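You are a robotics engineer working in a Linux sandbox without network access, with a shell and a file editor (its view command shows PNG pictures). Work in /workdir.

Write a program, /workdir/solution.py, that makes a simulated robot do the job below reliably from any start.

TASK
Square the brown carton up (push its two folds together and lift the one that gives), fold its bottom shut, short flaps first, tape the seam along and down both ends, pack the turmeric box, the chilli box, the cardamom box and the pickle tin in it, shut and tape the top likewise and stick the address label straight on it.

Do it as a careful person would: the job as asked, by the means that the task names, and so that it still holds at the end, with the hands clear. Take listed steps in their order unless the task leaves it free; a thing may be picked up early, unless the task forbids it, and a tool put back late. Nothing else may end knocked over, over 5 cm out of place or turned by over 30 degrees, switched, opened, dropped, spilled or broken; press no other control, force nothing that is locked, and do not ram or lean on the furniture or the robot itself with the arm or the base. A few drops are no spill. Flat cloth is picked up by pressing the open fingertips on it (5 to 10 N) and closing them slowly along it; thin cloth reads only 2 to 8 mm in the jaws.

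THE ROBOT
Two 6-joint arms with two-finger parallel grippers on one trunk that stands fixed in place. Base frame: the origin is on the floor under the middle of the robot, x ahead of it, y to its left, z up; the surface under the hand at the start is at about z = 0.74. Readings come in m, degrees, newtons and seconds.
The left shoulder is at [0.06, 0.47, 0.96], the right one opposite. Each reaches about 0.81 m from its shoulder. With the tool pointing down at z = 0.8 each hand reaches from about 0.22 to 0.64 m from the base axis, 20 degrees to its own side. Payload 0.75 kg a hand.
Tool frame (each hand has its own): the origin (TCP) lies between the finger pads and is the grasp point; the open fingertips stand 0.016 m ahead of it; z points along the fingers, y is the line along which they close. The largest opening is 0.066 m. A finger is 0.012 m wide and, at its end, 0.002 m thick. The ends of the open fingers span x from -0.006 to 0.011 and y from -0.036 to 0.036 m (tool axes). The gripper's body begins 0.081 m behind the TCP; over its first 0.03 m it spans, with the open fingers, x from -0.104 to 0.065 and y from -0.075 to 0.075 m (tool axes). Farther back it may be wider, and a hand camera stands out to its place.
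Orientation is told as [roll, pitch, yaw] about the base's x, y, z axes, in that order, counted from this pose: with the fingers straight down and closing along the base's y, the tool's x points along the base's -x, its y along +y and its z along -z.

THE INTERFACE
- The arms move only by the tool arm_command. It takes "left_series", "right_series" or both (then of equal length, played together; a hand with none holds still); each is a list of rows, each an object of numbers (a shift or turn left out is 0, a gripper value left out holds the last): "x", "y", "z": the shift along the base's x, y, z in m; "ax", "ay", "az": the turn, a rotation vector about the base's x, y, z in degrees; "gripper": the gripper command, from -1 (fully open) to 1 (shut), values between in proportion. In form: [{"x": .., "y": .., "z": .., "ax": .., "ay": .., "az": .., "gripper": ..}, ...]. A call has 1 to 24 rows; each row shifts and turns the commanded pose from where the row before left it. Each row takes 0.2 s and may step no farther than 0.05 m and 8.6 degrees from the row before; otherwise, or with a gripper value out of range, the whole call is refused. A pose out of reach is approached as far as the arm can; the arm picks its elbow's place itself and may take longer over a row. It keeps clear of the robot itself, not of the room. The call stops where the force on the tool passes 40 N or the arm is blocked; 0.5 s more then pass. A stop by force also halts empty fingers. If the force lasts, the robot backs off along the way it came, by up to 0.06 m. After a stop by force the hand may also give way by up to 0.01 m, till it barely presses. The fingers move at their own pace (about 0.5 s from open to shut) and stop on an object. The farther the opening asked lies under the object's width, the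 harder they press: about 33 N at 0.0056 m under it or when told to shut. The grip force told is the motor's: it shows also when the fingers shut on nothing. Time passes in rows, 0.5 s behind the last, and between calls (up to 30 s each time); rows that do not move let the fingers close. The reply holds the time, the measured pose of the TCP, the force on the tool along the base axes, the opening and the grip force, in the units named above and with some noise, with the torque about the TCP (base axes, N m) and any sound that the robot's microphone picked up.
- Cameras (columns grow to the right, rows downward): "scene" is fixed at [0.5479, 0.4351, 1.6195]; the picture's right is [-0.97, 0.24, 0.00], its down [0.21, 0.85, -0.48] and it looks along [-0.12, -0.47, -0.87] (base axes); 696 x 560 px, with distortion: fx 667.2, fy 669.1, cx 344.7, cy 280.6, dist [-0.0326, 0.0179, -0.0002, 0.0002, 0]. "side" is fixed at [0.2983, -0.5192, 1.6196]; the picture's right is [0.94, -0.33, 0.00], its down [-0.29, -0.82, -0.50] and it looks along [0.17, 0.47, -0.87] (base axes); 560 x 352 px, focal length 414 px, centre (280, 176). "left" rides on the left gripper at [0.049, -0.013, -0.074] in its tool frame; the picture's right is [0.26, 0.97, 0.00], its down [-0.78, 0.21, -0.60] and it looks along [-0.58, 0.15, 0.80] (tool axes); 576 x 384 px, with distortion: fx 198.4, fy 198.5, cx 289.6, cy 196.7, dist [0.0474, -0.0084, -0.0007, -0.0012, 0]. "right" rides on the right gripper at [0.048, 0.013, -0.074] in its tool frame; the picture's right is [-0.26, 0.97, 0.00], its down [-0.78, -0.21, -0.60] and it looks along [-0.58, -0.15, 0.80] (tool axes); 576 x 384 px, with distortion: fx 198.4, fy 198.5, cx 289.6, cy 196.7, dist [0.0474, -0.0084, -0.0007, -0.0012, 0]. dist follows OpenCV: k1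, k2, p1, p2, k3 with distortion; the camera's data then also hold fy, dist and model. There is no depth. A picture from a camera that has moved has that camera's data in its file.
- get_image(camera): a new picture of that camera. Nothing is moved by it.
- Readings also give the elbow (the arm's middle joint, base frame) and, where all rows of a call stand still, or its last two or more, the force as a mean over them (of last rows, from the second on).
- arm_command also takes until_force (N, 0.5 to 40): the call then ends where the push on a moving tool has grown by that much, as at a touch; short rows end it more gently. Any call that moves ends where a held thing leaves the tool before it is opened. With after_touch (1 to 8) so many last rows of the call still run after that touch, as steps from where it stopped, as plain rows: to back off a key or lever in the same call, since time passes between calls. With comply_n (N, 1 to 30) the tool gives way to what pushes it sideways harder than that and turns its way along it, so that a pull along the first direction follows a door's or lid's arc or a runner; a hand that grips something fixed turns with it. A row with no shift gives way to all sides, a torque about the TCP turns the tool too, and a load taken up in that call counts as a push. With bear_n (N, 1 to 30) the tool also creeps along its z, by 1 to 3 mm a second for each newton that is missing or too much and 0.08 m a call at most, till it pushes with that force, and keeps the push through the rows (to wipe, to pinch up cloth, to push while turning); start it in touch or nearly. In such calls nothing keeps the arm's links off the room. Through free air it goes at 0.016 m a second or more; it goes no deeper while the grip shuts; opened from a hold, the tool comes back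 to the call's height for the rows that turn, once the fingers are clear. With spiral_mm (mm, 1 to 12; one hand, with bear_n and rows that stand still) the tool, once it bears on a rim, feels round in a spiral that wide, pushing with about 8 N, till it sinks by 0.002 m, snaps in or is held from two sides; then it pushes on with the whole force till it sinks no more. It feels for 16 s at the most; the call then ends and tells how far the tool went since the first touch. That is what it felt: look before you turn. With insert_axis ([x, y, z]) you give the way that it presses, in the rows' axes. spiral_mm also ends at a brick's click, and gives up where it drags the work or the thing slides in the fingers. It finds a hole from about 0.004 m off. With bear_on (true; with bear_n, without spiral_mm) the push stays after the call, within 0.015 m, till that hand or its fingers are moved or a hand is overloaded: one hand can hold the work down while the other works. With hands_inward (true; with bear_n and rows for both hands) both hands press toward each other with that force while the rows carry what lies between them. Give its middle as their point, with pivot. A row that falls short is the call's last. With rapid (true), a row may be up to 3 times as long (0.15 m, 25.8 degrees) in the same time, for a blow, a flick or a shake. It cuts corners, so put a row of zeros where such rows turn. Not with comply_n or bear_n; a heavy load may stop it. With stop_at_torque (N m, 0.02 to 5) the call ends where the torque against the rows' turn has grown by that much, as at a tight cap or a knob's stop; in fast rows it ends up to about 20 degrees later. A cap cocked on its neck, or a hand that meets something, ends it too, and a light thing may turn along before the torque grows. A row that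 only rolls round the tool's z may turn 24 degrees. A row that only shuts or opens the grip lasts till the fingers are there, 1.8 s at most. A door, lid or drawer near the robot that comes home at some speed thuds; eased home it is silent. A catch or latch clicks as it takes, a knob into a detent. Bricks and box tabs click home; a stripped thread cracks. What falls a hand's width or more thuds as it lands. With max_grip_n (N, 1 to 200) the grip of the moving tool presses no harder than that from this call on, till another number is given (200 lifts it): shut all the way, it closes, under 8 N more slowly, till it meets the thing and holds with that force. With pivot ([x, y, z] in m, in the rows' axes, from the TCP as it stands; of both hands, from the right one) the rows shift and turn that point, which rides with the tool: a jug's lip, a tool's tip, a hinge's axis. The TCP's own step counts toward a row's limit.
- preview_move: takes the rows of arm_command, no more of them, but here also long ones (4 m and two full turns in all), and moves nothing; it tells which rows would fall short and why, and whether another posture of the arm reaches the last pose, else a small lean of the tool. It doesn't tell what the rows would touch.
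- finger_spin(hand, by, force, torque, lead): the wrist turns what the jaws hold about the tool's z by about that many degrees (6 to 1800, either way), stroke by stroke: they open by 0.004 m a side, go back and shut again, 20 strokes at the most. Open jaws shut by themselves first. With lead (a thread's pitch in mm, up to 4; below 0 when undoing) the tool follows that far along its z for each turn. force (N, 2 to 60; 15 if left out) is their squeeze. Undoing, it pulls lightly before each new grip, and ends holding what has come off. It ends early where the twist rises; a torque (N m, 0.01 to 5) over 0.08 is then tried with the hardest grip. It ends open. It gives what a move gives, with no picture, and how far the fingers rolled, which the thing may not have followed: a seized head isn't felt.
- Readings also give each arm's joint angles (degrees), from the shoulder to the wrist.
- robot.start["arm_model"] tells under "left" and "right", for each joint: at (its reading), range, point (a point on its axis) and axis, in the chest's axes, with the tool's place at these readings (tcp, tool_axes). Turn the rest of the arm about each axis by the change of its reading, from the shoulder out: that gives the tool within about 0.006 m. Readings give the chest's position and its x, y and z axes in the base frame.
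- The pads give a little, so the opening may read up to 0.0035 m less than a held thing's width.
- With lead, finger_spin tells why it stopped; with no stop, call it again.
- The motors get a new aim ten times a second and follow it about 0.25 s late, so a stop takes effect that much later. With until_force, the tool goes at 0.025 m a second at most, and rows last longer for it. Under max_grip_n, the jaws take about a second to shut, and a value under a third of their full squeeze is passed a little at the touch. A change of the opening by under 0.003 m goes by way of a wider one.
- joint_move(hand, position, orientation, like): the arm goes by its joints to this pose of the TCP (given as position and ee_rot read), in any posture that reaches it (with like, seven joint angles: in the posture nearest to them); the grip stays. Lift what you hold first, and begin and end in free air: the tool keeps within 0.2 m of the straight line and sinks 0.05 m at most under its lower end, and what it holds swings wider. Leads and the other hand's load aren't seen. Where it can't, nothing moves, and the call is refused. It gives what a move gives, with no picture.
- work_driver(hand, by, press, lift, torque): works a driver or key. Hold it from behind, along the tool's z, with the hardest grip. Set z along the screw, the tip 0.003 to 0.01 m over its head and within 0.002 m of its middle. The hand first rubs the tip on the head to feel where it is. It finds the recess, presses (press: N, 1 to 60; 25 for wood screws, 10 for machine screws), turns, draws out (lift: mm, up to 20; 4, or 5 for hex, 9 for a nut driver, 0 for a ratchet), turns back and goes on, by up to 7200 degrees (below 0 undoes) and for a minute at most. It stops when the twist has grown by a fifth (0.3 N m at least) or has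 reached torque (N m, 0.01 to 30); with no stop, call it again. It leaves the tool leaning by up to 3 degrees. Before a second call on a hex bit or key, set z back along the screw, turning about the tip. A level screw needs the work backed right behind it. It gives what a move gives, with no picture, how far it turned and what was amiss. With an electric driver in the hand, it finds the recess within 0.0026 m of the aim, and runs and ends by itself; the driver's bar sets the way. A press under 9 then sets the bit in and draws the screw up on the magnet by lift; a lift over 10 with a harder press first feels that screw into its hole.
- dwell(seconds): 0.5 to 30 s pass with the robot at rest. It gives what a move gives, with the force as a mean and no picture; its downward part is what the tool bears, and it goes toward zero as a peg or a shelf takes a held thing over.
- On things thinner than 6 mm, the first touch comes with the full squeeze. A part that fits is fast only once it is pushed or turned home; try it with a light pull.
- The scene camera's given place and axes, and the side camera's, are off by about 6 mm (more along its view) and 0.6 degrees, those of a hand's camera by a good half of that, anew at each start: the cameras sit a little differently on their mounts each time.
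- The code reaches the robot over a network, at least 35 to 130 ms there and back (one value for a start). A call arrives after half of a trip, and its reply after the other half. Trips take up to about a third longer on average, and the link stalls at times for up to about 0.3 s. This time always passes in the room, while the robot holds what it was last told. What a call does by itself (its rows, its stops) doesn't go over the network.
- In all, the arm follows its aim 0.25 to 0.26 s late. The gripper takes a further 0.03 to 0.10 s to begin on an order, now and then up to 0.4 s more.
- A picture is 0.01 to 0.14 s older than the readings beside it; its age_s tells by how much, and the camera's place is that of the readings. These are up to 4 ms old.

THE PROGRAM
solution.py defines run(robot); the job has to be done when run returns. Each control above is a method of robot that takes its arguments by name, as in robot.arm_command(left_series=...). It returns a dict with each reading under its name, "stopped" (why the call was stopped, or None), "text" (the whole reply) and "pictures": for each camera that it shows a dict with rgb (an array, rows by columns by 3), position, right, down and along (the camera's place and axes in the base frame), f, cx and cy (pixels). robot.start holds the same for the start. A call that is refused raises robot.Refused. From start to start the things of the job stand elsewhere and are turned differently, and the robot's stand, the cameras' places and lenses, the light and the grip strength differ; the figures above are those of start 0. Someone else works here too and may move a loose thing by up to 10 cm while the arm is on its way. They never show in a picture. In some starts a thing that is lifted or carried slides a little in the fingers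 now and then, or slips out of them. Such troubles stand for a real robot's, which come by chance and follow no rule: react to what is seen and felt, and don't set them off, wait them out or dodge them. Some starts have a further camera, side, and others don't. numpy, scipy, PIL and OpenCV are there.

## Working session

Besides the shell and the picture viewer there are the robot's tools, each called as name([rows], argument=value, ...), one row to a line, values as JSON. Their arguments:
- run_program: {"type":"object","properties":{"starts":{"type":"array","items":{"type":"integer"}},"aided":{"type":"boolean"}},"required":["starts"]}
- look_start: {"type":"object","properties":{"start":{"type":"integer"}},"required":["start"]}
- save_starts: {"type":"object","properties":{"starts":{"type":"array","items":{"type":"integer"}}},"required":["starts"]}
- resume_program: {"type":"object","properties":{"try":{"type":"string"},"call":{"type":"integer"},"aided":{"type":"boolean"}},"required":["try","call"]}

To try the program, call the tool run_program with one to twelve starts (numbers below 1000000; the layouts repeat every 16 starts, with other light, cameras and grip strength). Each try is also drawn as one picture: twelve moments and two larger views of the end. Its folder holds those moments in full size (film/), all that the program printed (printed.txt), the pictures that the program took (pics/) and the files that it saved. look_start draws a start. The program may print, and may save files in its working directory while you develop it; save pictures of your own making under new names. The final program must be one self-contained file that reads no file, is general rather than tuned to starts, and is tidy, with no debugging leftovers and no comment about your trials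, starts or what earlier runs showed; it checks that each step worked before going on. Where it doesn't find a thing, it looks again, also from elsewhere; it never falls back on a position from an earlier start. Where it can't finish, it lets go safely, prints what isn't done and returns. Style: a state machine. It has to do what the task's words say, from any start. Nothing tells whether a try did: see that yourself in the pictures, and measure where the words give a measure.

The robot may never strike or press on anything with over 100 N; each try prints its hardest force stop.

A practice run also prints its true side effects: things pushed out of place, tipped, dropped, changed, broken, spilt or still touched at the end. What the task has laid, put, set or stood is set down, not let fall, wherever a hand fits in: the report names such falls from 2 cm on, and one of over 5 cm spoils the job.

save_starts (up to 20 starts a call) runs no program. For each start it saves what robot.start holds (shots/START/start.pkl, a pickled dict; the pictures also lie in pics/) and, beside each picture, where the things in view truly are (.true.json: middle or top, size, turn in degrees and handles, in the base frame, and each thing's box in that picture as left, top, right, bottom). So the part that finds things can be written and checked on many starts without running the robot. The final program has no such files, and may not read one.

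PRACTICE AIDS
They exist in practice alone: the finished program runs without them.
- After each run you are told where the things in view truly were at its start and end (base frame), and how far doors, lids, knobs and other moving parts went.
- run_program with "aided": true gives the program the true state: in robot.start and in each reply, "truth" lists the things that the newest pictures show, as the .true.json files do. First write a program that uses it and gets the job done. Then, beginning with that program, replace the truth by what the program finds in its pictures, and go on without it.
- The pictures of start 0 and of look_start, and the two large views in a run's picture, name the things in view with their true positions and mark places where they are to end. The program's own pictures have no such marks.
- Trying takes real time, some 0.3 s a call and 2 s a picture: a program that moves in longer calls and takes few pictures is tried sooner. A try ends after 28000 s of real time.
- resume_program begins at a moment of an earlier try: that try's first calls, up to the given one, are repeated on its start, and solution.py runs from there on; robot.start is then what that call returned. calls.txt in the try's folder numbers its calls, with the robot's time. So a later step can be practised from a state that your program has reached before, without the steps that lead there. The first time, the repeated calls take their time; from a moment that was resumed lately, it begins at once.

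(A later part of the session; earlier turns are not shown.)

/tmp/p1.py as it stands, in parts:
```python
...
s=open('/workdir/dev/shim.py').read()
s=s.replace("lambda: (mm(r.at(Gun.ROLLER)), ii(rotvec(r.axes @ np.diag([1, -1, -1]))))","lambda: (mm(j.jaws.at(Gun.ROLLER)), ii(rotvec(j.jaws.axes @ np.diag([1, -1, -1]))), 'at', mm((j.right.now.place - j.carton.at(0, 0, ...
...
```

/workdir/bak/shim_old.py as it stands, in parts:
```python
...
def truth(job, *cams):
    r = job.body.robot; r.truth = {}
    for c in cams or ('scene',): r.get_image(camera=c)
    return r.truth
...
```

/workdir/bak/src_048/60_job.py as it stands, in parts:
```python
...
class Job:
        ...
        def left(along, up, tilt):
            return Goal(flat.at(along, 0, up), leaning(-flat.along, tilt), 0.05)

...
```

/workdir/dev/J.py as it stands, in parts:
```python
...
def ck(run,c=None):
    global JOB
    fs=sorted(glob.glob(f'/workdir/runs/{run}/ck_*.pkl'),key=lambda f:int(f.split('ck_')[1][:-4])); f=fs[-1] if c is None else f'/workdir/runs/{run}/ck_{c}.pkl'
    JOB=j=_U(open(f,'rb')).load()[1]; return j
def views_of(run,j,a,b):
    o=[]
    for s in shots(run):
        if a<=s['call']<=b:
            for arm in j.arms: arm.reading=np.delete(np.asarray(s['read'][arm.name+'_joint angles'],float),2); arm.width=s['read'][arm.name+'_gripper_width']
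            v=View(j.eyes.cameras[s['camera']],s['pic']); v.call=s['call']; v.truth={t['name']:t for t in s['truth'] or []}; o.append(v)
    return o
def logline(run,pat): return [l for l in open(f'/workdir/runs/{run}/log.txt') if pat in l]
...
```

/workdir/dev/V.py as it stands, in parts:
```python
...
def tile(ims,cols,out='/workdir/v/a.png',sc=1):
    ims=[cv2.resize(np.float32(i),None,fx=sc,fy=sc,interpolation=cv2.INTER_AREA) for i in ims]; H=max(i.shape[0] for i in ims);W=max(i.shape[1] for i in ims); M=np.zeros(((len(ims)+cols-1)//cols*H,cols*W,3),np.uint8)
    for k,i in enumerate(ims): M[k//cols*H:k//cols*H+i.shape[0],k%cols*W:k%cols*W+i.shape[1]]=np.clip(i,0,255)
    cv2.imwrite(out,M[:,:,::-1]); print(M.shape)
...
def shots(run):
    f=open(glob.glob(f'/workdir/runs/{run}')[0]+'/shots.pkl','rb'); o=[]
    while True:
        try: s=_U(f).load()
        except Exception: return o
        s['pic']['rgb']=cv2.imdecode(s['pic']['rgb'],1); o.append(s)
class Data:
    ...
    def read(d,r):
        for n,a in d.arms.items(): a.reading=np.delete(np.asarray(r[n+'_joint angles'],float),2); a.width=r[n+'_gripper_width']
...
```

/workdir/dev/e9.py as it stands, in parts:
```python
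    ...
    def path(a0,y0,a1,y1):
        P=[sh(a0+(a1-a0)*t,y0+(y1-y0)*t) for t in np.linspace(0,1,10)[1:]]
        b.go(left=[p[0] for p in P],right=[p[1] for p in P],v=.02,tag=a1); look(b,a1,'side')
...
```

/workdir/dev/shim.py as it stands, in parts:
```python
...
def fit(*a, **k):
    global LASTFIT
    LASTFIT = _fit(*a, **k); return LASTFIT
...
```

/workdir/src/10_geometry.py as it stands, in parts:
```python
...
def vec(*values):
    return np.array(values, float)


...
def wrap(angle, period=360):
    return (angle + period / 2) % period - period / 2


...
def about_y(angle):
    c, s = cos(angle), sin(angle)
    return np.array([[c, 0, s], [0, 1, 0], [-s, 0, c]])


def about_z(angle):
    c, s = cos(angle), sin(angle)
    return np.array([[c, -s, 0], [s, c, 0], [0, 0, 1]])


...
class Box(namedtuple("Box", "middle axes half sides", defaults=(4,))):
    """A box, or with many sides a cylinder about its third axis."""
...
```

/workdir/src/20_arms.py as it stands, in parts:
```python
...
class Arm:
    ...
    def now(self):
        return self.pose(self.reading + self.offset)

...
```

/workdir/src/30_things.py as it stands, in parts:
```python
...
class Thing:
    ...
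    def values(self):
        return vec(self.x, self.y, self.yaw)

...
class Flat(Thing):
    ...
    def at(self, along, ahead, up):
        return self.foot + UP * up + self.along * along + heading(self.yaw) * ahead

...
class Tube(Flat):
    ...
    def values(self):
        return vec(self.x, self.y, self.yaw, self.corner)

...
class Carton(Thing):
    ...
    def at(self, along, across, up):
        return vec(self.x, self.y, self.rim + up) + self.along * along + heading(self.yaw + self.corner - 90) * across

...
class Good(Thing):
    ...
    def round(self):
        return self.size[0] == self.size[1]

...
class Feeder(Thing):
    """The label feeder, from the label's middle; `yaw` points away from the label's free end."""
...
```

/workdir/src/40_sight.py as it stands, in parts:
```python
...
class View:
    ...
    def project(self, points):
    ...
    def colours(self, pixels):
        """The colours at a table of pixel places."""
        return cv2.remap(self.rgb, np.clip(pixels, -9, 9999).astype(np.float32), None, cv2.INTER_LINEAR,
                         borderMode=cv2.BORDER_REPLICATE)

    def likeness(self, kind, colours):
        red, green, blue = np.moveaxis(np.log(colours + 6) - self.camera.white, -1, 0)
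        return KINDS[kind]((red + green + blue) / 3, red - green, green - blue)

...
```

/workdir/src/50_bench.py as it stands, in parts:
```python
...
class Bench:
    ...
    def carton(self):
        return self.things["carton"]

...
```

```bash
cd /workdir && cat src/40_sight.py; cat > /tmp/a.py <<'E'
exec(open('/workdir/dev/J.py').read())
ims=[]
for r in ('068_start56','068_start29'):
    c=int(logline(r,'see_label')[0].split()[1])
    ims+=[s['pic']['rgb'] for s in shots(r) if c-6<=s['call']<=c and s['camera']=='right'][-1:]+[s['pic']['rgb'] for s in shots(r) if c-7<=s['call']<=c and s['camera']=='left'][-1:]
tile(ims,2)
E
python3 /tmp/a.py; grep -h "see_label" runs/0[56]*/log.txt | cut -c1-220 | sed 's/doubt=array([^)]*)//' | awk 'NR%1==0' | head -90 | awk '{print}' | cut -c1-130 | tail -50
```

```text
# ---------------------------------------------------------------- sight

def ramp(value, low, high):
    return np.clip((value - low) / (high - low), 0, 1)


# How well a colour fits each kind, from 0 to 1. It is given by its logarithmic brightness, its
# red over green and its green over blue, each less that of the table.
KINDS = {
    "card": lambda v, r, y: (ramp(r * 0.65 + y * 0.75, 0.09, 0.19) * ramp(r, 0.02, 0.07) * ramp(r, 0.6, 0.5)
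                             * ramp(y, 0.9, 0.7) * ramp(v, -1.9, -1.6)),
    "tape": lambda v, r, y: ramp(r * 0.5 + y * 0.85, 0.36, 0.5) * ramp(r, 0.85, 0.7) * ramp(r, 0.1, 0.2),
    "red": lambda v, r, y: ramp(r - 0.6 * np.maximum(y, 0), 0.2, 0.55) * ramp(v, -2.6, -2.3),
    "yellow": lambda v, r, y: ramp(y - 1.8 * np.maximum(r, 0), 0.1, 0.45) * ramp(r, -0.15, -0.05) * ramp(v, -2.2, -1.9),
    "green": lambda v, r, y: ramp(-r, 0.12, 0.35) * ramp(y, -0.2, -0.05) * ramp(v, -2.4, -2.1),
    "tin": lambda v, r, y: ramp(-y - r * 0.5, 0.03, 0.13) * ramp(-r, 1.2, 1.0),
    "paper": lambda v, r, y: ramp(v, -0.65, -0.3) * ramp(r * 0.65 + y * 0.75, 0.14, 0.02),
    "dark": lambda v, r, y: ramp(-v, 0.45, 0.75) * ramp(r * 0.65 + y * 0.75, 0.06, -0.02) * ramp(r, -0.5, -0.35)
    * ramp(y, -0.65, -0.5),
    "table": lambda v, r, y: ramp(np.hypot(r, y), 0.12, 0.07) * ramp(v, -0.6, -0.4),
}

Marks = namedtuple("Marks", "solid local pixels normals sigma tried")


class Camera:
    """How a camera truly sits, as a shift and turn in its own axes, and the table's colour in it."""
    SPREAD = vec(0.006, 0.006, 0.01, 0.6, 0.6, 0.6)

    def __init__(self, name, arm=None):
        self.name, self.arm = name, arm
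        self.seat, self.white = np.zeros(6), None
        self.spread = self.SPREAD * (0.6 if arm else 1)

    def balance(self, views, points):
        """Take the commonest light, pale colour at the points as the table's."""
        seen = [(view, view.project(points)) for view in views if view.camera is self]
        colours = np.log(np.vstack([cv2.blur(view.colours(pixels), (2, 2))[view.holds(pixels)]
                                    for view, pixels in seen]) + 6)
        tints = colours - colours.mean(axis=1, keepdims=True)
        tinted, blue = np.ptp(tints, axis=1), colours[:, 2]
        chosen = tinted < np.median(tinted[blue >= np.percentile(blue, 75)]) + 0.12
        chosen &= blue > np.percentile(blue, 90) - 0.3
        unclipped = colours.max(axis=1) < np.log(256)
        if unclipped[chosen].mean() > 0.1:
            chosen &= unclipped
        self.white = np.median(tints[chosen], axis=0) + np.median(colours[chosen].mean(axis=1))


class View:
    """One picture."""

    def __init__(self, camera, picture):
        self.camera = camera
        self.screens = ()  # boxes that may hide what is looked for
        self.rgb = np.asarray(picture["rgb"], np.float32)
        self.given = vec(*picture["position"]), np.column_stack([picture[k] for k in ("right", "down", "along")])
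        self.focal = vec(picture["f"], picture.get("fy", picture["f"]))
        self.centre = vec(picture["cx"], picture["cy"])
        self.lens = vec(*picture.get("dist", np.zeros(5)))
        if camera.arm:
            self.angles = camera.arm.reading
            self.hand_as_read = camera.arm.chain(self.angles)[2:]
        self.locate()

    def locate(self):
        """Work out the true place and axes from the present calibration."""
        place, axes = self.given
        if self.camera.arm:
            self.hand = self.camera.arm.chain(self.angles + self.camera.arm.offset)[2:]
            twist = self.hand[1] @ self.hand_as_read[1].T
            place, axes = self.hand[0] + twist @ (place - self.hand_as_read[0]), twist @ axes
        self.place, self.axes = place + axes @ self.camera.seat[:3], axes @ turn(self.camera.seat[3:])

    def project(self, points):
        seen = (points - self.place) @ self.axes
        x, y = np.moveaxis(seen[..., :2] / np.maximum(seen[..., 2:], 1e-3), -1, 0)
        k1, k2, p1, p2, k3 = self.lens
        r2 = np.minimum(x * x + y * y, 4)
        gain, xy = 1 + r2 * (k1 + r2 * (k2 + r2 * k3)), np.clip(x * y, -2, 2)
        return self.centre + self.focal * np.stack([x * gain + 2 * p1 * xy + p2 * (r2 + 2 * np.minimum(x * x, 4)),
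                                                    y * gain + 2 * p2 * xy + p1 * (r2 + 2 * np.minimum(y * y, 4))], -1)

    def holds(self, pixels, margin=3):
        return np.all((pixels > margin) & (pixels < vec(*self.rgb.shape[1::-1]) - 1 - margin), axis=-1)

    def shows(self, points):
        return np.all([self.holds(self.project(points))] + [~box.hit(self.place, points, 1) for box in self.screens], axis=0)

    def colours(self, pixels):
        """The colours at a table of pixel places."""
        return cv2.remap(self.rgb, np.clip(pixels, -9, 9999).astype(np.float32), None, cv2.INTER_LINEAR,
                         borderMode=cv2.BORDER_REPLICATE)

    def likeness(self, kind, colours):
        red, green, blue = np.moveaxis(np.log(colours + 6) - self.camera.white, -1, 0)
        return KINDS[kind]((red + green + blue) / 3, red - green, green - blue)

    def tint_step(self, points, outwards):
        """For rows of four points on a face of card: how far the inner two differ in tint from the outer; NaN where hidden."""
        pixels = self.project(points)
        colours = self.colours(pixels)
        tints = np.diff(np.log(colours + 6))
        plain = self.holds(pixels) & (self.likeness("dark", colours) < 0.5)
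        plain[:, ::3] &= self.likeness("card", colours[:, ::3]) > 0.6
        facing = unit(self.place - points[0, 0]) @ outwards > 0.2
        steps = np.linalg.norm(tints[:, 1:3] - tints[:, ::3].mean(axis=1, keepdims=True), axis=2).min(axis=1)
        return np.where(plain.all(axis=1) & facing, steps, np.nan)

    def outline(self, solids):
        """Points on the outline of the coloured solids: solid, place in it, place, tangent and way out."""
        found = []
        for index, (kind, solid) in enumerate(solids):
            spacing = max(0.003, 4 * norm(solid.middle - self.place) / self.focal[0], solid.half.max() / 15)
            local, tangents = solid.outline(self.place, spacing)
            points = solid.at(local)
            out = np.cross(tangents, points - self.place)
            out *= (np.sign(np.sum(out * (points - solid.middle), axis=1)) / np.linalg.norm(out, axis=1))[:, None]
            free = self.shows(points)
            for other_kind, other in solids:
                if other is not solid and other_kind == kind:
                    free &= ~other.hit(self.place, points + out * 0.001)
            found.append((np.full(free.sum(), index), local[free], points[free], tangents[free], out[free]))
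        return [np.concatenate(column) for column in zip(*found)]

    def find_edges(self, solids, reach):
        """Look across the solids' outline, as far as `reach`, for where their colour ends."""
        solid, local, points, tangents, out = self.outline(solids)
        if not len(solid):
            return Marks(solid, local, local[:, :2], local[:, :2], local[:, 0], 0)
        pixels = self.project(points)
        normals = (self.project(points + tangents * 1e-4) - pixels)[:, ::-1] * vec(1, -1)
        normals /= np.linalg.norm(normals, axis=1, keepdims=True) + 1e-12
        scale = np.sum((self.project(points + out * 1e-4) - pixels) * normals, axis=1) / 1e-4
        normals, scale = normals * np.sign(scale)[:, None], np.abs(scale)
        stride = normals * np.maximum(0.5, reach * scale / 12)[:, None]
        colours = self.colours(pixels[:, None] + np.arange(-18, 19)[:, None] * stride[:, None])
        like, dark = np.zeros(colours.shape[:2]), self.likeness("dark", colours)
        kinds = np.array([kind for kind, _ in solids])[solid]
        for kind in set(kinds):
            like[kinds == kind] = self.likeness(kind, colours[kinds == kind])
        steps = np.arange(-12, 13)
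        fall = np.stack([like[:, k + 13:k + 18].mean(axis=1) - like[:, k + 19:k + 24].mean(axis=1) for k in steps], 1)
        shiny = np.log(colours[kinds == "tin"] + 20)  # shows any colour, so any sharp step counts
        fall[kinds == "tin"] = np.tanh(np.linalg.norm(shiny[:, 4:-8] - shiny[:, 8:-4], axis=2) / 0.4)
        best = np.argmax(fall - np.abs(steps) / 60, axis=1)
        rows, window = np.arange(len(best))[:, None], best[:, None] + np.arange(13)
        near = colours[rows, window]
        contrast = near[:, :4].mean(axis=1) - near[:, -4:].mean(axis=1)
        slope = np.maximum(np.einsum("nkc,nc->nk", near[:, 1:-3] - near[:, 3:-1], contrast), 0) ** 2 + 1e-6
        pixels = pixels + stride * (steps[best] + slope @ np.arange(-4, 5) / slope.sum(axis=1))[:, None]
        within, without = dark[:, 12:18].mean(axis=1), dark[:, 19:25].mean(axis=1)
        clear = np.select([kinds == "paper", kinds == "tin"], [within < 0.8, without < 0.5], within + without < 0.5)
        good = (fall[rows[:, 0], best] > 0.4) & self.holds(pixels)
        good &= (kinds == "paper") | (dark[rows, window[:, 8:]].mean(axis=1) < 0.4)
        return Marks(solid[good], local[good], pixels[good], normals[good], np.hypot(0.5, scale[good] * 0.0008),
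                     int(np.sum(clear | good)))

    def misfit(self, solids, marks):
        """How far the solids' outline lies from the marks, in standard errors."""
        middles, spans = (np.array(column)[marks.solid] for column in zip(*[(s.middle, s.axes * s.half) for _, s in solids]))
        pixels = self.project(middles + np.einsum("nij,nj->ni", spans, marks.local))
        return np.sum((pixels - marks.pixels) * marks.normals, axis=1) / marks.sigma


class Fit(namedtuple("Fit", "values doubt support count")):
    """Values with their standard errors; the share of the outline in plain view, and the points, that lie on edges."""

    @property
    def merit(self):
        return self.count * self.support

    @property
    def sure(self):
        return self.support > (0.35 if self.count > 120 else 0.5) and self.count >= 20 and self.doubt[:2].max() < 0.003


def fit(build, start, spread, views, reaches, guess=None):
    """Adjust the values that `build` makes coloured solids from, till their outlines lie on edges in the views."""
    start, spread = np.asarray(start, float), np.asarray(spread, float)
    moved = np.zeros(len(start)) if guess is None else (guess - start) / spread
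    for reach in reaches:
        solids = build(start + moved * spread)
        marks = [view.find_edges(solids, reach) for view in views]

        def misfit(change):
            changed = build(start + (moved + change) * spread)
            return np.concatenate([view.misfit(changed, m) for view, m in zip(views, marks)])
        errors, change = misfit(0), np.zeros(len(start))
        slopes = np.column_stack([(misfit(d) - errors) / 0.01 for d in np.eye(len(start)) * 0.01])
        for tolerance in np.geomspace(reach / 0.0015, max(1.5, reach / 0.008), 6):
            weights = 0.15 / (1 + ((errors + slopes @ change) / tolerance) ** 2) ** 2
            normal = (slopes.T * weights) @ slopes + np.eye(len(start))
            change = -np.linalg.solve(normal, (slopes.T * weights) @ errors + moved)
        moved += change
    count = int(np.sum(np.abs(errors + slopes @ change) < 2.5))
    return Fit(start + moved * spread, np.sqrt(np.diag(np.linalg.inv(normal))) * spread,
               count / (sum(m.tried for m in marks) + 5), count)



class Eyes:
    """The cameras, and finding things with them."""
    CELL = 0.004  # of the maps that are searched

    def __init__(self, body):
        self.body = body
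        arms = {arm.name: arm for arm in body.arms}
        self.cameras = {name: Camera(name, arms.get(name))
                        for name in sorted({"scene", *arms, *body.robot.start["pictures"]})}

    def look(self, *arms, fixed=True):
        """New views from the hands of these arms and from the fixed cameras."""
        return [View(camera, self.body.robot.get_image(camera=name)["pictures"][name])
                for name, camera in self.cameras.items() if (camera.arm in arms if camera.arm else fixed)]

    def balance(self, views, points):
        for camera in self.cameras.values():
            camera.balance(views, points)

    def grid(self, area, height):
        x, y = np.meshgrid(*[np.arange(low, high, self.CELL) for low, high in area])
        return np.dstack([x, y, np.full(x.shape, height)])

    @staticmethod
    def overlay(views, points, kind):
        """What the views agree on at a grid of points: a colour, and edges as numbers of twice their slope's angle."""
        colour, edges, plain, held = 0, 0, 0.3, 0.5
        for view in views:
            colours, inside = view.colours(view.project(points)), view.shows(points)
            weight = inside * (1 if kind in ("tin", "paper") else 1 - view.likeness("dark", colours))
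            down, across = np.gradient(np.log(colours + 20), axis=(0, 1))
            edge = np.sum((across + 1j * down) ** 2, axis=2)
            colour, plain = colour + weight * view.likeness(kind, colours), plain + weight
            edges, held = edges + inside * edge / (np.abs(edge) + 0.01), held + inside
        return colour / plain - 0.3 * ramp(plain, 0.3, 1), edges / held

    def find_table(self, things, views):
        """The table's near and left edge: the plainest straight lines beyond the things on it."""
        height, near, left = things[0].table, min(thing.x for thing in things), max(thing.y for thing in things)
        points = self.grid(((0.16, near - 0.01), (-0.7, left)), height)
        lines = self.overlay(views, points, "card")[1].real.mean(axis=0)
        near = points[0, lines.argmax(), 0] if lines.max() > 0.2 else near - 0.03
        points = self.grid(((near, near + 0.2), (left + 0.02, left + 0.3)), height)
        lines = -self.overlay(views, points, "card")[1].real.mean(axis=1)
        return Table(height, near, points[lines.argmax(), 0, 1] if lines.max() > 0.12 else left + 0.03)

    def guesses(self, thing, views, area, others=()):
        """Where the views, laid over each other at the thing's height, show its colour and outline; best first."""
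        kind, patch = thing.patch()
        points = self.grid(area, patch.middle[2] + (0 if kind == "card" else patch.half[2]))
        colour, edges = self.overlay(views, points, kind)
        free = np.all([box.distance(points) > 0.01 for box in others] + [points[..., 0] > 0], axis=0)
        reach = self.CELL * (norm(patch.half[:2]) // self.CELL + 3)
        near, found = self.grid([(-reach, reach + 1e-6)] * 2, 0), []
        for yaw in thing.YAWS:
            turned = replace(thing, x=0, y=0, yaw=yaw)
            patch = turned.patch()[1]
            face = ramp(-patch._replace(middle=NONE, half=patch.half + UP).distance(near), -self.CELL, self.CELL)
            down, across = np.gradient(face)
            rim = (across + 1j * down) ** 2
            score = free * (cv2.filter2D(colour, -1, face / face.sum()) / 2 + (
                cv2.filter2D(edges.real, -1, rim.real) + cv2.filter2D(edges.imag, -1, rim.imag)) / np.abs(rim).sum())
            x, y, _ = points[np.unravel_index(score.argmax(), score.shape)] - patch.middle
            found.append((score.max(), replace(turned, x=x, y=y)))
        return [guess for _, guess in sorted(found, key=lambda item: -item[0])]

    @staticmethod
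    def refine(thing, views, reaches=(0.016, 0.008, 0.004)):
        found = fit(lambda values: thing.with_values(values).solids(), thing.values, thing.spread, views, reaches)
        return thing.with_values(found.values), found

    def search(self, thing, views, area, others=()):
        """The thing where it fits the views best, and that fit."""
        near, found = self.refine(thing, views)
        if found.sure and found.support > 0.75:
            return near, found
        fits = [self.refine(guess, views, (0.03, 0.016, 0.008, 0.004))
                for guess in [thing] + self.guesses(thing, views, area, others)[:7]]
        far, best = max(fits, key=lambda pair: pair[1].merit)
        if best.merit < 1.1 * found.merit:
            return near, found
        return replace(far, yaw=thing.yaw + wrap(far.yaw - thing.yaw, thing.PERIOD)), best

    def calibrate(self, things, views, reaches):
        """Fit the joints' offsets, the cameras' seats, the table's height and the things to all views at once."""
        arms, cameras = self.body.arms, list(self.cameras.values())

        def placed(values):
            parts = iter(np.split(values, np.cumsum([6] * (2 + len(cameras)) + [3] * len(things))))
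            for arm in arms:
                arm.offset = next(parts)
            for camera in cameras:
                camera.seat = next(parts)
            for view in views:
                view.locate()
            return [replace(thing.with_values(part), table=values[-1]) for thing, part in zip(things, parts)]
        known = ([(np.zeros(6), arm.OFFSET_SPREAD, arm.offset) for arm in arms]
                 + [(np.zeros(6), camera.spread, camera.seat) for camera in cameras]
                 + [(thing.values, thing.spread, thing.values) for thing in things] + [([TABLE], [0.004], [things[0].table])])
        start, spread, guess = map(np.concatenate, zip(*known))
        found = fit(lambda values: [solid for thing in placed(values) for solid in thing.solids()],
                    start, spread, views, reaches, guess)
        return placed(found.values), found


(768, 1152, 3)
  see_label 663 Fit(values=array([ 0.0015,  0.0026, -0.    ,  0.2071, -0.2668]), , support=0.8982035928143712, count=150) cpu 0.1
  see_label 726 Fit(values=array([ 0.0016, -0.002 , -0.0033, 25.6298,  1.9464]), , support=0.6242424242424243, count=103) cpu 0.1
  see_label 747 Fit(values=array([-0.0061,  0.0122, -0.0004, -0.1656, -1.2781]), , support=0.8757396449704142, count=148) cpu 0.1
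  see_label 666 Fit(values=array([ 0.0036, -0.0042, -0.0026, 27.8519,  0.0967]), , support=0.7547169811320755, count=120) cpu 0.1
  see_label 690 Fit(values=array([-0.0029,  0.0011, -0.0003, -0.1628, -0.1946]), , support=0.9151515151515152, count=151) cpu 0.1
  see_label 624 Fit(values=array([ 0.0028, -0.0088, -0.0032, 22.5059, -0.5701]), , support=0.4880952380952381, count=82) cpu 0.1
  see_label 647 Fit(values=array([ 0.0014, -0.0045, -0.0005, -0.2063,  2.3318]), , support=0.9716981132075472, count=206) cpu 0.1
  see_label 624 Fit(values=array([ 0.0032,  0.0003,  0.0013, 29.4363,  0.3543]), , support=0.6582278481012658, count=104) cpu 0.1
  see_label 648 Fit(values=array([-0.0014, -0.003 , -0.0007, -0.076 ,  0.0907]), , support=0.8881987577639752, count=143) cpu 0.1
  see_label 640 Fit(values=array([ 0.0037, -0.0004, -0.0017, 24.6338,  0.472 ]), , support=0.6809815950920245, count=111) cpu 0.1
  see_label 663 Fit(values=array([-0.0032,  0.0024,  0.0002,  0.278 , -1.582 ]), , support=0.8679245283018868, count=138) cpu 0.1
  see_label 688 Fit(values=array([-0.002 , -0.0032, -0.0038, 23.7519, -1.0195]), , support=0.6424242424242425, count=106) cpu 0.1
  see_label 712 Fit(values=array([ 0.0035, -0.0005, -0.0002, -0.0448,  1.1978]), , support=0.9605911330049262, count=195) cpu 0.1
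  see_label 631 Fit(values=array([ 0.002 ,  0.0024, -0.0034, 24.2804,  2.5155]), , support=0.5104166666666666, count=98) cpu 0.1
  see_label 654 Fit(values=array([ 0.0008,  0.0009,  0.0004,  0.0724, -3.1702]), , support=0.9351851851851852, count=202) cpu 0.1
  see_label 739 Fit(values=array([-0.0019, -0.0003,  0.    , 26.3784,  0.1629]), , support=0.5833333333333334, count=119) cpu 0.1
  see_label 762 Fit(values=array([-0.001 ,  0.0012, -0.0004, -0.6818, -0.02  ]), , support=0.9620853080568721, count=203) cpu 0.1
  see_label 599 Fit(values=array([ 0.0026,  0.0011,  0.001 , 25.4266, -0.8113]), , support=0.6440677966101694, count=114) cpu 0.1
  see_label 623 Fit(values=array([-0.0002,  0.0032, -0.0001, -0.2904,  1.7148]), , support=0.9578947368421052, count=182) cpu 0.1
  see_label 743 Fit(values=array([ 0.0031,  0.0005, -0.0012, 26.3079, -0.2196]), , support=0.6717171717171717, count=133) cpu 0.1
  see_label 766 Fit(values=array([ 0.0001, -0.0005, -0.0006,  0.0032,  0.4222]), , support=0.9186602870813397, count=192) cpu 0.1
  see_label 755 Fit(values=array([ 0.0011,  0.0009, -0.0027, 24.898 ,  0.1502]), , support=0.6282051282051282, count=98) cpu 0.1
  see_label 779 Fit(values=array([-0.0004, -0.006 , -0.    , -0.2858, -0.9504]), , support=0.9611111111111111, count=173) cpu 0.1
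  see_label 784 Fit(values=array([ 0.0017,  0.0014, -0.0003, 23.197 , -1.3588]), , support=0.5614035087719298, count=96) cpu 0.1
  see_label 807 Fit(values=array([-0.0009, -0.0007, -0.0003, -0.346 ,  1.5117]), , support=0.8682634730538922, count=145) cpu 0.1
  see_label 708 Fit(values=array([ 0.0008, -0.001 ,  0.0007, 13.3813, -3.8225]), , support=0.4457831325301205, count=74) cpu 0.1
  see_label 731 Fit(values=array([-0.0024,  0.0016, -0.0006, -0.4559,  0.025 ]), , support=0.85625, count=137) cpu 0.1
  see_label 712 Fit(values=array([-0.0001,  0.0001, -0.0016, 23.195 , -1.2981]), , support=0.41714285714285715, count=73) cpu 0.1
  see_label 735 Fit(values=array([-0.0008, -0.0008, -0.    , -0.0922,  0.2302]), , support=0.9263157894736842, count=176) cpu 0.1
  see_label 635 Fit(values=array([ 0.0009, -0.0007, -0.005 , 25.2254,  0.9666]), , support=0.5164835164835165, count=94) cpu 0.1
  see_label 657 Fit(values=array([-0.0054,  0.0005, -0.0001, -0.1791, -2.0356]), , support=0.9016393442622951, count=165) cpu 0.1
  see_label 945 Fit(values=array([ 0.0023,  0.0032,  0.0039, 27.5166, -0.3736]), , support=0.5125628140703518, count=102) cpu 0.1
  see_label 969 Fit(values=array([-0.001 , -0.0003, -0.0005, -0.2058,  0.5815]), , support=0.9019607843137255, count=184) cpu 0.1
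  see_label 654 Fit(values=array([ 0.0006, -0.003 ,  0.0006, 10.8646, -4.5551]), , support=0.34196891191709844, count=66) cpu 0.1
  see_label 677 Fit(values=array([ 0.0022,  0.0023, -0.0006, -0.2413,  0.6602]), , support=0.9651741293532339, count=194) cpu 0.1
  see_label 724 Fit(values=array([ 0.0024, -0.0038, -0.0002, 26.2288,  0.3368]), , support=0.5823529411764706, count=99) cpu 0.1
  see_label 748 Fit(values=array([ 0.0006,  0.002 ,  0.0001, -0.2076, -0.5739]), , support=0.8546511627906976, count=147) cpu 0.1
  see_label 640 Fit(values=array([ 0.0031, -0.0003,  0.001 , 10.0539, -5.5639]), , support=0.3657142857142857, count=64) cpu 0.1
  see_label 664 Fit(values=array([-0.0011,  0.0031, -0.0006, -0.0644, -0.2242]), , support=0.9710982658959537, count=168) cpu 0.1
  see_label 617 Fit(values=array([ 0.0055, -0.0043, -0.0009,  3.7243, -6.1851]), , support=0.3058823529411765, count=52) cpu 0.1
  see_label 640 Fit(values=array([ 0.0024,  0.0041, -0.0006, -0.2034,  0.4341]), , support=0.9411764705882353, count=128) cpu 0.1
  see_label 685 Fit(values=array([ 0.0004,  0.0027, -0.0021, 24.9946,  0.7367]), , support=0.7471910112359551, count=133) cpu 0.1
  see_label 709 Fit(values=array([ 0.0003,  0.0017, -0.0001, -0.3015, -1.0005]), , support=0.9672131147540983, count=177) cpu 0.1
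  see_label 681 Fit(values=array([ 0.0047, -0.0024,  0.0002, 24.135 ,  2.0076]), , support=0.75, count=126) cpu 0.1
  see_label 702 Fit(values=array([-0.0018,  0.0034,  0.0003,  0.0539, -2.6582]), , support=0.9428571428571428, count=165) cpu 0.1
  see_label 596 Fit(values=array([ 0.0008, -0.0011,  0.0001, 16.6646, -4.194 ]), , support=0.41621621621621624, count=77) cpu 0.1
  see_label 619 Fit(values=array([-0.0037, -0.0027,  0.0001, -0.0475, -0.6345]), , support=0.8723404255319149, count=164) cpu 0.1
  see_label 687 Fit(values=array([ 0.0069, -0.0086, -0.0006, -4.8978, -9.6527]), , support=0.2529411764705882, count=43) cpu 0.1
  see_label 648 Fit(values=array([ 0.0053,  0.0017,  0.004 , 29.7158, -0.1728]), , support=0.5865384615384616, count=122) cpu 0.1
  see_label 672 Fit(values=array([-0.0012,  0.0028, -0.0005, -0.24  ,  0.0324]), , support=0.961352657004831, count=199) cpu 0.1
```

View /workdir/v/a.png

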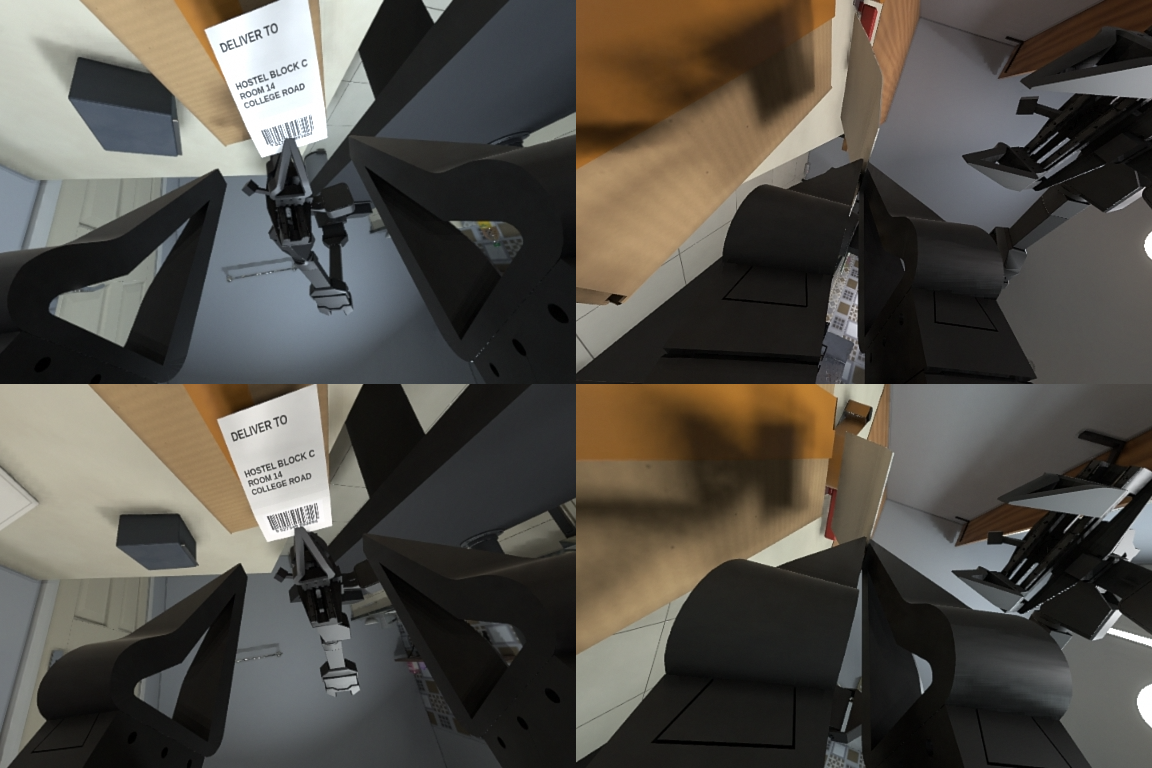

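```bash
cd /workdir && cat > /tmp/a.py <<'E'
exec(open('/workdir/dev/J.py').read())
import os
for d in sorted(glob.glob('/workdir/runs/06[048]_*')+glob.glob('/workdir/runs/059_*')):
    r=os.path.basename(d); L=logline(r,'see_label')
    if not L: continue
    c=int(L[0].split()[1])
    try:
        cs=sorted(int(f.split('ck_')[1][:-4]) for f in glob.glob(d+'/ck_*.pkl')); j=ck(r,[k for k in cs if k<c][-1])
    except Exception as e: print(r,e); continue
    n=len(j.eyes.cameras)-1
    V=views_of(r,j,c-n+1,c); root=j.left.now.place; yaw=j.carton.yaw-90
    def build(values):
        axes = about_z(yaw + values[4]) @ about_y(values[3])
        return [("paper", Box(root + values[:3] + axes[:, 0] * 0.043, axes, Feeder.LABEL / 2))]
    f=fit(build,(0,0,0,25,0),(0.005,0.005,0.003,6,8),V,(0.02,0.012,0.008,0.004))
    t=V[0].truth.get('address label'); tc=V[1].truth.get('brown carton')
    b=build(vec(0,0,0,25,0))[0][1]; P=np.array([[b.at(vec(a,bb,0)) for a in np.linspace(-.4,.7,8)] for bb in np.linspace(-.6,.6,6)])
    v=[v for v in V if v.camera.name=='right'][0]
    print(r,np.round(f.values[:3]*1000),np.round(f.values[3:],1),'sup %.2f n %d'%(f.support,f.count),f.sure,'true turn',t and tc and wrap(t['yaw']-tc['yaw']+90,180),'tilt',t and t['tilt'],'paper %.2f'%v.likeness('paper',v.colours(v.project(P))).mean())
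E
python3 /tmp/a.py
```

```text
059_start0 [2. 3. 1.] [27.3  0.1] sup 0.60 n 111 True true turn 0.0 tilt 30 paper 1.00
059_start2 [ 3. -2.  1.] [28.  -0.4] sup 0.59 n 91 True true turn 0.0 tilt 31 paper 1.00
059_start3 [1. 3. 1.] [26.4 -0.3] sup 0.40 n 62 False true turn -1.0 tilt 30 paper 1.00
059_start37 [2. 1. 2.] [29.   0.8] sup 0.70 n 108 True true turn 1.0 tilt 31 paper 1.00
059_start40 [3. 1. 2.] [26.4  0.3] sup 0.50 n 84 True true turn 0.0 tilt 31 paper 0.99
059_start42 [2. 3. 1.] [24.  -2.5] sup 0.57 n 115 True true turn 0.0 tilt 32 paper 0.99
059_start7 [ 3. -1.  3.] [27.7 -1.3] sup 0.45 n 73 False true turn -1.0 tilt 30 paper 1.00
059_start9 [ 2. -2. -3.] [26.   2.1] sup 0.64 n 105 True true turn 0.0 tilt 30 paper 0.99
060_start1 [ 4. -4. -2.] [28.5  0.1] sup 0.73 n 115 True true turn 0.0 tilt 32 paper 0.96
060_start11 [  3. -10.  -0.] [27.6  0.8] sup 0.52 n 86 True true turn 2.0 tilt 31 paper 1.00
060_start38 [3. 0. 1.] [29.5  0.2] sup 0.66 n 105 True true turn 0.0 tilt 32 paper 0.97
060_start4 [ 4. -1. -1.] [25.2  0.5] sup 0.68 n 111 True true turn -1.0 tilt 31 paper 0.99
060_start41 [-2. -4. -3.] [24.8 -1. ] sup 0.61 n 102 True true turn 0.0 tilt 31 paper 1.00
060_start44 [ 2.  2. -3.] [25.   2.1] sup 0.51 n 97 True true turn 0.0 tilt 31 paper 1.00
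060_start45 [-2. -1.  1.] [27.6  0.3] sup 0.57 n 116 True true turn 0.0 tilt 30 paper 0.99
060_start46 [2. 1. 3.] [27.1 -0.4] sup 0.63 n 112 True true turn 0.0 tilt 31 paper 1.00
064_start16 [ 3.  0. -1.] [ 26.9 -19.4] sup 0.69 n 135 True true turn 0.0 tilt 31 paper 0.96
064_start17 [ 1.  1. -3.] [25.2  0.2] sup 0.68 n 104 True true turn -2.0 tilt 30 paper 0.95
064_start18 [ 2. -1.  0.] [ 27.5 -21.8] sup 0.51 n 86 True true turn 0.0 tilt 31 paper 0.91
064_start19 [-0.  0. -0.] [27.1  0.6] sup 0.48 n 77 False true turn 0.0 tilt 30 paper 1.00
064_start22 [ 0.  0. -1.] [27.5 -0.8] sup 0.53 n 91 True true turn 0.0 tilt 31 paper 1.00
064_start25 [ 1. -1. -4.] [26.4  0.7] sup 0.55 n 99 True true turn -1.0 tilt 30 paper 0.99
064_start26 [2. 2. 6.] [ 29.1 -15.3] sup 0.59 n 118 True true turn -1.0 tilt 31 paper 0.89
064_start27 [ 0. -1. -2.] [22.8  0. ] sup 0.57 n 99 True true turn 1.0 tilt 30 paper 0.99
068_start29 [ 2. -4.  0.] [26.8  0.1] sup 0.59 n 99 True true turn 0.0 tilt 31 paper 0.97
068_start30 [ 2.  4. -1.] [26.7 -0.4] sup 0.68 n 112 True true turn -1.0 tilt 30 paper 1.00
068_start32 [ 3.  2. -1.] [27.4  0.2] sup 0.57 n 85 True true turn 0.0 tilt 30 paper 0.99
068_start34 [ 0.  3. -2.] [25.1  0.8] sup 0.75 n 133 True true turn -1.0 tilt 30 paper 1.00
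068_start36 [ 5. -2.  0.] [24.6  1.9] sup 0.75 n 126 True true turn 0.0 tilt 29 paper 0.99
068_start43 [ 1. -2.  1.] [27.3 -0.8] sup 0.50 n 91 True true turn 0.0 tilt 30 paper 1.00
068_start56 [3. 1. 4.] [26.6 -0.2] sup 0.50 n 72 False true turn -2.0 tilt 31 paper 1.00
068_start58 [5. 2. 4.] [29.7 -0.7] sup 0.59 n 122 True true turn 0.0 tilt 30 paper 1.00
```

```bash
cd /workdir && ls runs/068_start28 | grep -v ck_ ; grep -n "heard" runs/068_start28/log.txt | cut -c1-200 | tail; sed -n 320,328p runs/068_start28/calls.txt | cut -c1-300; ls runs/068_start28/film; cat dev/shim.py | head -150
```

```text
calls.txt
film
film.png
log.txt
pics
printed.txt
shots.pkl
solution.py
144:  heard 259 rip, rip
150:  heard 268 rip, rip, rip
155:  heard 276 rip, rip, rip
158:  heard 277 rip
163:  heard 284 rip
165:  heard 285 rip
167:  heard 286 snap
320 491.6 s get_image
321 491.7 s get_image
322 494.7 s arm_command
323 500.2 s arm_command
324 505.1 s arm_command
325 508.3 s arm_command
326 509.3 s arm_command
327 509.4 s get_image
328 509.6 s get_image
00_0s.png
01_67s.png
02_175s.png
03_257s.png
04_377s.png
05_469s.png
06_613s.png
07_710s.png
08_782s.png
09_830s.png
10_903s.png
11_949s.png

# ======================= DEV ONLY
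import pickle, base64, json, time, traceback, sys, functools
np.set_printoptions(precision=4, suppress=True, linewidth=170)
LOG = open('log.txt', 'w'); CALL0 = 0; JOB = None; STOP = lambda job, name, n: False
def log(*a): print(*a, file=LOG); LOG.flush()
def mm(v): return '(' + ' '.join('%d' % round(x * 1000) for x in v) + ')'
def ii(v): return '[' + ' '.join('%d' % round(x) for x in v) + ']'
class Rec:
    def __init__(s, r): s._r = r; s.start = r.start; s.Refused = r.Refused; s.n = 0; s.truth = {}; s.last = r.start
    def __getattr__(s, n):
        def f(**k):
            t0 = s.last.get('t', 0); o = getattr(s._r, n)(**k); s.n += 1
            if 'left_position' in o: s.last = o
            rows = len(k.get('left_series') or k.get('right_series') or [])
            if o.get('stopped') or (rows and o['t'] - t0 < .2 * rows): log('  !!', n, s.n + CALL0, o.get('t'), str(o.get('stopped'))[:150], '|', '' if o.get('stopped') else o['text'][-350:].replace('\n', ' '))
            if o.get('heard'): log('  heard', s.n + CALL0, str(o['heard'])[:200])
            for t in o.get('truth') or []: s.truth[t['name']] = t
            if n == 'get_image' and 'DRY' not in globals():
                with open('shots.pkl', 'ab') as fh: pickle.dump(dict(call=s.n + CALL0, camera=k['camera'], pic={a: (cv2.imencode('.png', b)[1] if a == 'rgb' else b) for a, b in o['pictures'][k['camera']].items()}, truth=o.get('truth'), read={a: b for a, b in s.last.items() if 'joint' in a or 'width' in a or a == 't'}), fh)
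            return o
        return f
def call(): return JOB.body.robot.n + CALL0
def brief(t):
    return '%s %s yaw %.1f' % (type(t).__name__, mm(t.foot[:2]), t.yaw) + (' corner %.1f flaps %s' % (t.corner, ii(t.flaps)) if isinstance(t, Carton) else ' corner %.1f' % t.corner if isinstance(t, Tube) else '')
def true_text(name):
    th = JOB.body.robot.truth; s = ''
    if name == 'carton':
        for n in sorted(th):
            if 'now' in th[n] and 'carton' in n and ('wall' not in n or 'left' in n) and abs(th[n]['now']) > 2: s += ' %s=%d' % (''.join(w[0] for w in n.split()[2:]), th[n]['now'])
    t = th.get({'carton': 'brown carton', 'gun': 'red tape gun', 'feeder': 'address label'}.get(name, name))
    JOB.body.robot.truth = {}
    return (' | true %s y%s t%s' % (mm(t['centre']), t.get('yaw'), t.get('tilt')) if t else '') + s
def patch(cls, name):
    def deco(f):
        old = getattr(cls, name)
        @functools.wraps(old)
        def new(self, *a, **k): return f(lambda: old(self, *a, **k), self, *a, **k)
        setattr(cls, name, new)
    return deco
def caller():
    return next((f'{f.name}:{f.lineno}' for f in traceback.extract_stack()[::-1] if f.name not in ('caller', 'new', '_', '<lambda>', 'move', 'move_one', 'move_both', 'reach', 'reach_one', 'reach_both', '<dictcomp>', 'see', 'approach', '<listcomp>')), '')
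@patch(Body, 'move')
def _(do, b, left=None, right=None, **k):
    who = caller()
    try: return do()
    finally:
        if not who.startswith('correct'):
            log('   m', call(), who, *['| %s %s e%s F%s w%.1f q5=%d T%.2f' % (a.name[0], mm(a.now.place), mm(a.now.place - a.goal.place), ii(b.robot.last[a.name + '_ft_force']), a.width * 1000, a.reading[4], vec(*b.robot.last[a.name + '_torque']) @ a.chain(a.reading)[3][:, 2]) for a, p in zip(b.arms, (left, right)) if p is not None])
@patch(Body, 'approach')
def _(do, b, arm, *a, **k):
    t = b.time; r = do(); log('   a', call(), caller(), arm.name[0], mm(arm.now.place), 'e' + mm(arm.now.place - arm.goal.place), ii(arm.reading), '%.1fs' % (b.time - t)); return r
@patch(Eyes, 'search')
def _(do, e, thing, *a, **k):
    t = time.process_time(); seen, f = do(); e.last = 'sup %.2f n %d doubt %s cpu %.1f' % (f.support, f.count, mm(f.doubt[:2] * 10), time.process_time() - t); e.seen = seen
    if JOB and not JOB.things: log('  found', getattr(seen, 'name', ''), brief(seen), e.last)
    return seen, f
@patch(Bench, 'update')
def _(do, j, name, views):
    r = do(); log('  see', call(), name, 'NOT SURE' if r is None else 'moved %.1f' % (r * 1000), brief(j.eyes.seen), j.eyes.last, true_text(name)); return r
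for _n in ('see_gun_in_hand', 'see_label', 'tape_gaps', 'squaring_site', 'take_label'):
    @patch(Job, _n)
    def _(do, j, *a, _n=_n, **k):
        t = time.process_time(); r = do()
        log('  ' + _n, call(), {'see_gun_in_hand': lambda: (mm(j.jaws.at(Gun.ROLLER)), ii(rotvec(j.jaws.axes @ np.diag([1, -1, -1]))), 'at', mm((j.right.now.place - j.carton.at(0, 0, 0)) @ np.column_stack([j.carton.along, j.carton.across, UP])), 'sup %.2f' % LASTFIT.support, true_text('carton')), 'squaring_site': lambda: (brief(r[0]), [g.name for g in r[1]])}.get(_n, lambda: r)(), 'cpu %.1f' % (time.process_time() - t)); return r
class _U(pickle.Unpickler):
    def find_class(s, m, n): return globals()[n] if n in globals() and not m.startswith(('numpy', 'builtins', 'collections', 'scipy')) else super().find_class(m, n)
class Halt(Exception): pass
SEEN = Counter()
for _n in [n for n in vars(Job) if callable(getattr(Job, n)) and n[0] != '_' and n not in ('park', 'let_go', 'see_gun_in_hand', 'see_label', 'tape_gaps', 'squaring_site', 'take_label')]:
    @patch(Job, _n)
    def _(do, j, _n=_n):
        global FIRST
        if FIRST: name, FIRST = FIRST, None; return getattr(j, name)
        r = j.body.robot; SEEN[_n] += 1; log('==', _n, 'call', call(), 't', j.body.time, 'cpu %.0f' % time.process_time())
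        c = call(); j.body.robot = None; pickle.dump((c, j, {k: v for k, v in r.last.items() if k not in ('pictures', 'truth')}, _n), open('ck_%d.pkl' % c, 'wb')); j.body.robot = r
        if STOP(j, _n, SEEN[_n]): raise Halt
        try: return do()
        except Exception as e: log('  XX', repr(e), [f'{f.name}:{f.lineno}' for f in traceback.extract_tb(e.__traceback__) if f.name not in ('new', '_', '<lambda>')]); raise
        finally:
            if _n == 'find_things': log('  table', mm(j.table), [a.offset.round(1) for a in j.arms], *['\n    %s %s' % (n, brief(t)) for n, t in j.things.items()])
FIRST = None; _run, _Job = run, Job
def run(robot):
    global CALL0, JOB, FIRST
    import io, types
    m = types.ModuleType(__name__); m.__dict__.update(globals()); sys.modules.setdefault(__name__, m); sys.modules[__name__].__dict__.update(globals())
    robot = Rec(robot)
    if 'left_position' not in robot.start: robot.start = robot.last = robot.dwell(seconds=.5)
    if robot.start['t'] > 1:
        q = lambda d: vec(*d['left_joint angles'], *d['right_joint angles'], d['t'] / 10)
        CALL0, JOB, _, FIRST = min((_U(io.BytesIO(base64.b64decode(v))).load() for v in RESUME), key=lambda a: norm(q(a[2]) - q(robot.start)))
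        JOB.body.robot = robot; JOB.body.take(robot.start)
        for a in JOB.arms: a.__dict__ = dict(Arm(a.name).__dict__, **a.__dict__)
        robot.start = dict(robot.start, pictures={}); JOB.__dict__ = dict(Job(robot).__dict__, **JOB.__dict__)
    else: JOB = Job(robot)
    Job.__new__ = lambda *a: JOB; Job.__init__ = lambda *a: None
    try: _run(robot)
    except Halt: print('halted')
    log('== END call', call(), 't', JOB.body.time)
@patch(Arm, 'first_possible')
def _(do, a, paths, boxes=()):
    r = do()
    if boxes: log('  way', [p is r for p in paths].index(True))
    return r
@patch(View, 'tint_step')
def _(do, v, p, o):
    r = do()
    if np.isfinite(r).any() and 'DRY' not in globals(): log('    tint', v.camera.name, ii(o * 10), ' '.join('-' if x != x else '%d' % (x * 100) for x in r))
    return r
_fit = fit
def fit(*a, **k):
    global LASTFIT
    LASTFIT = _fit(*a, **k); return LASTFIT
LASTFIT = Fit(0, 0, 0, 0)
```

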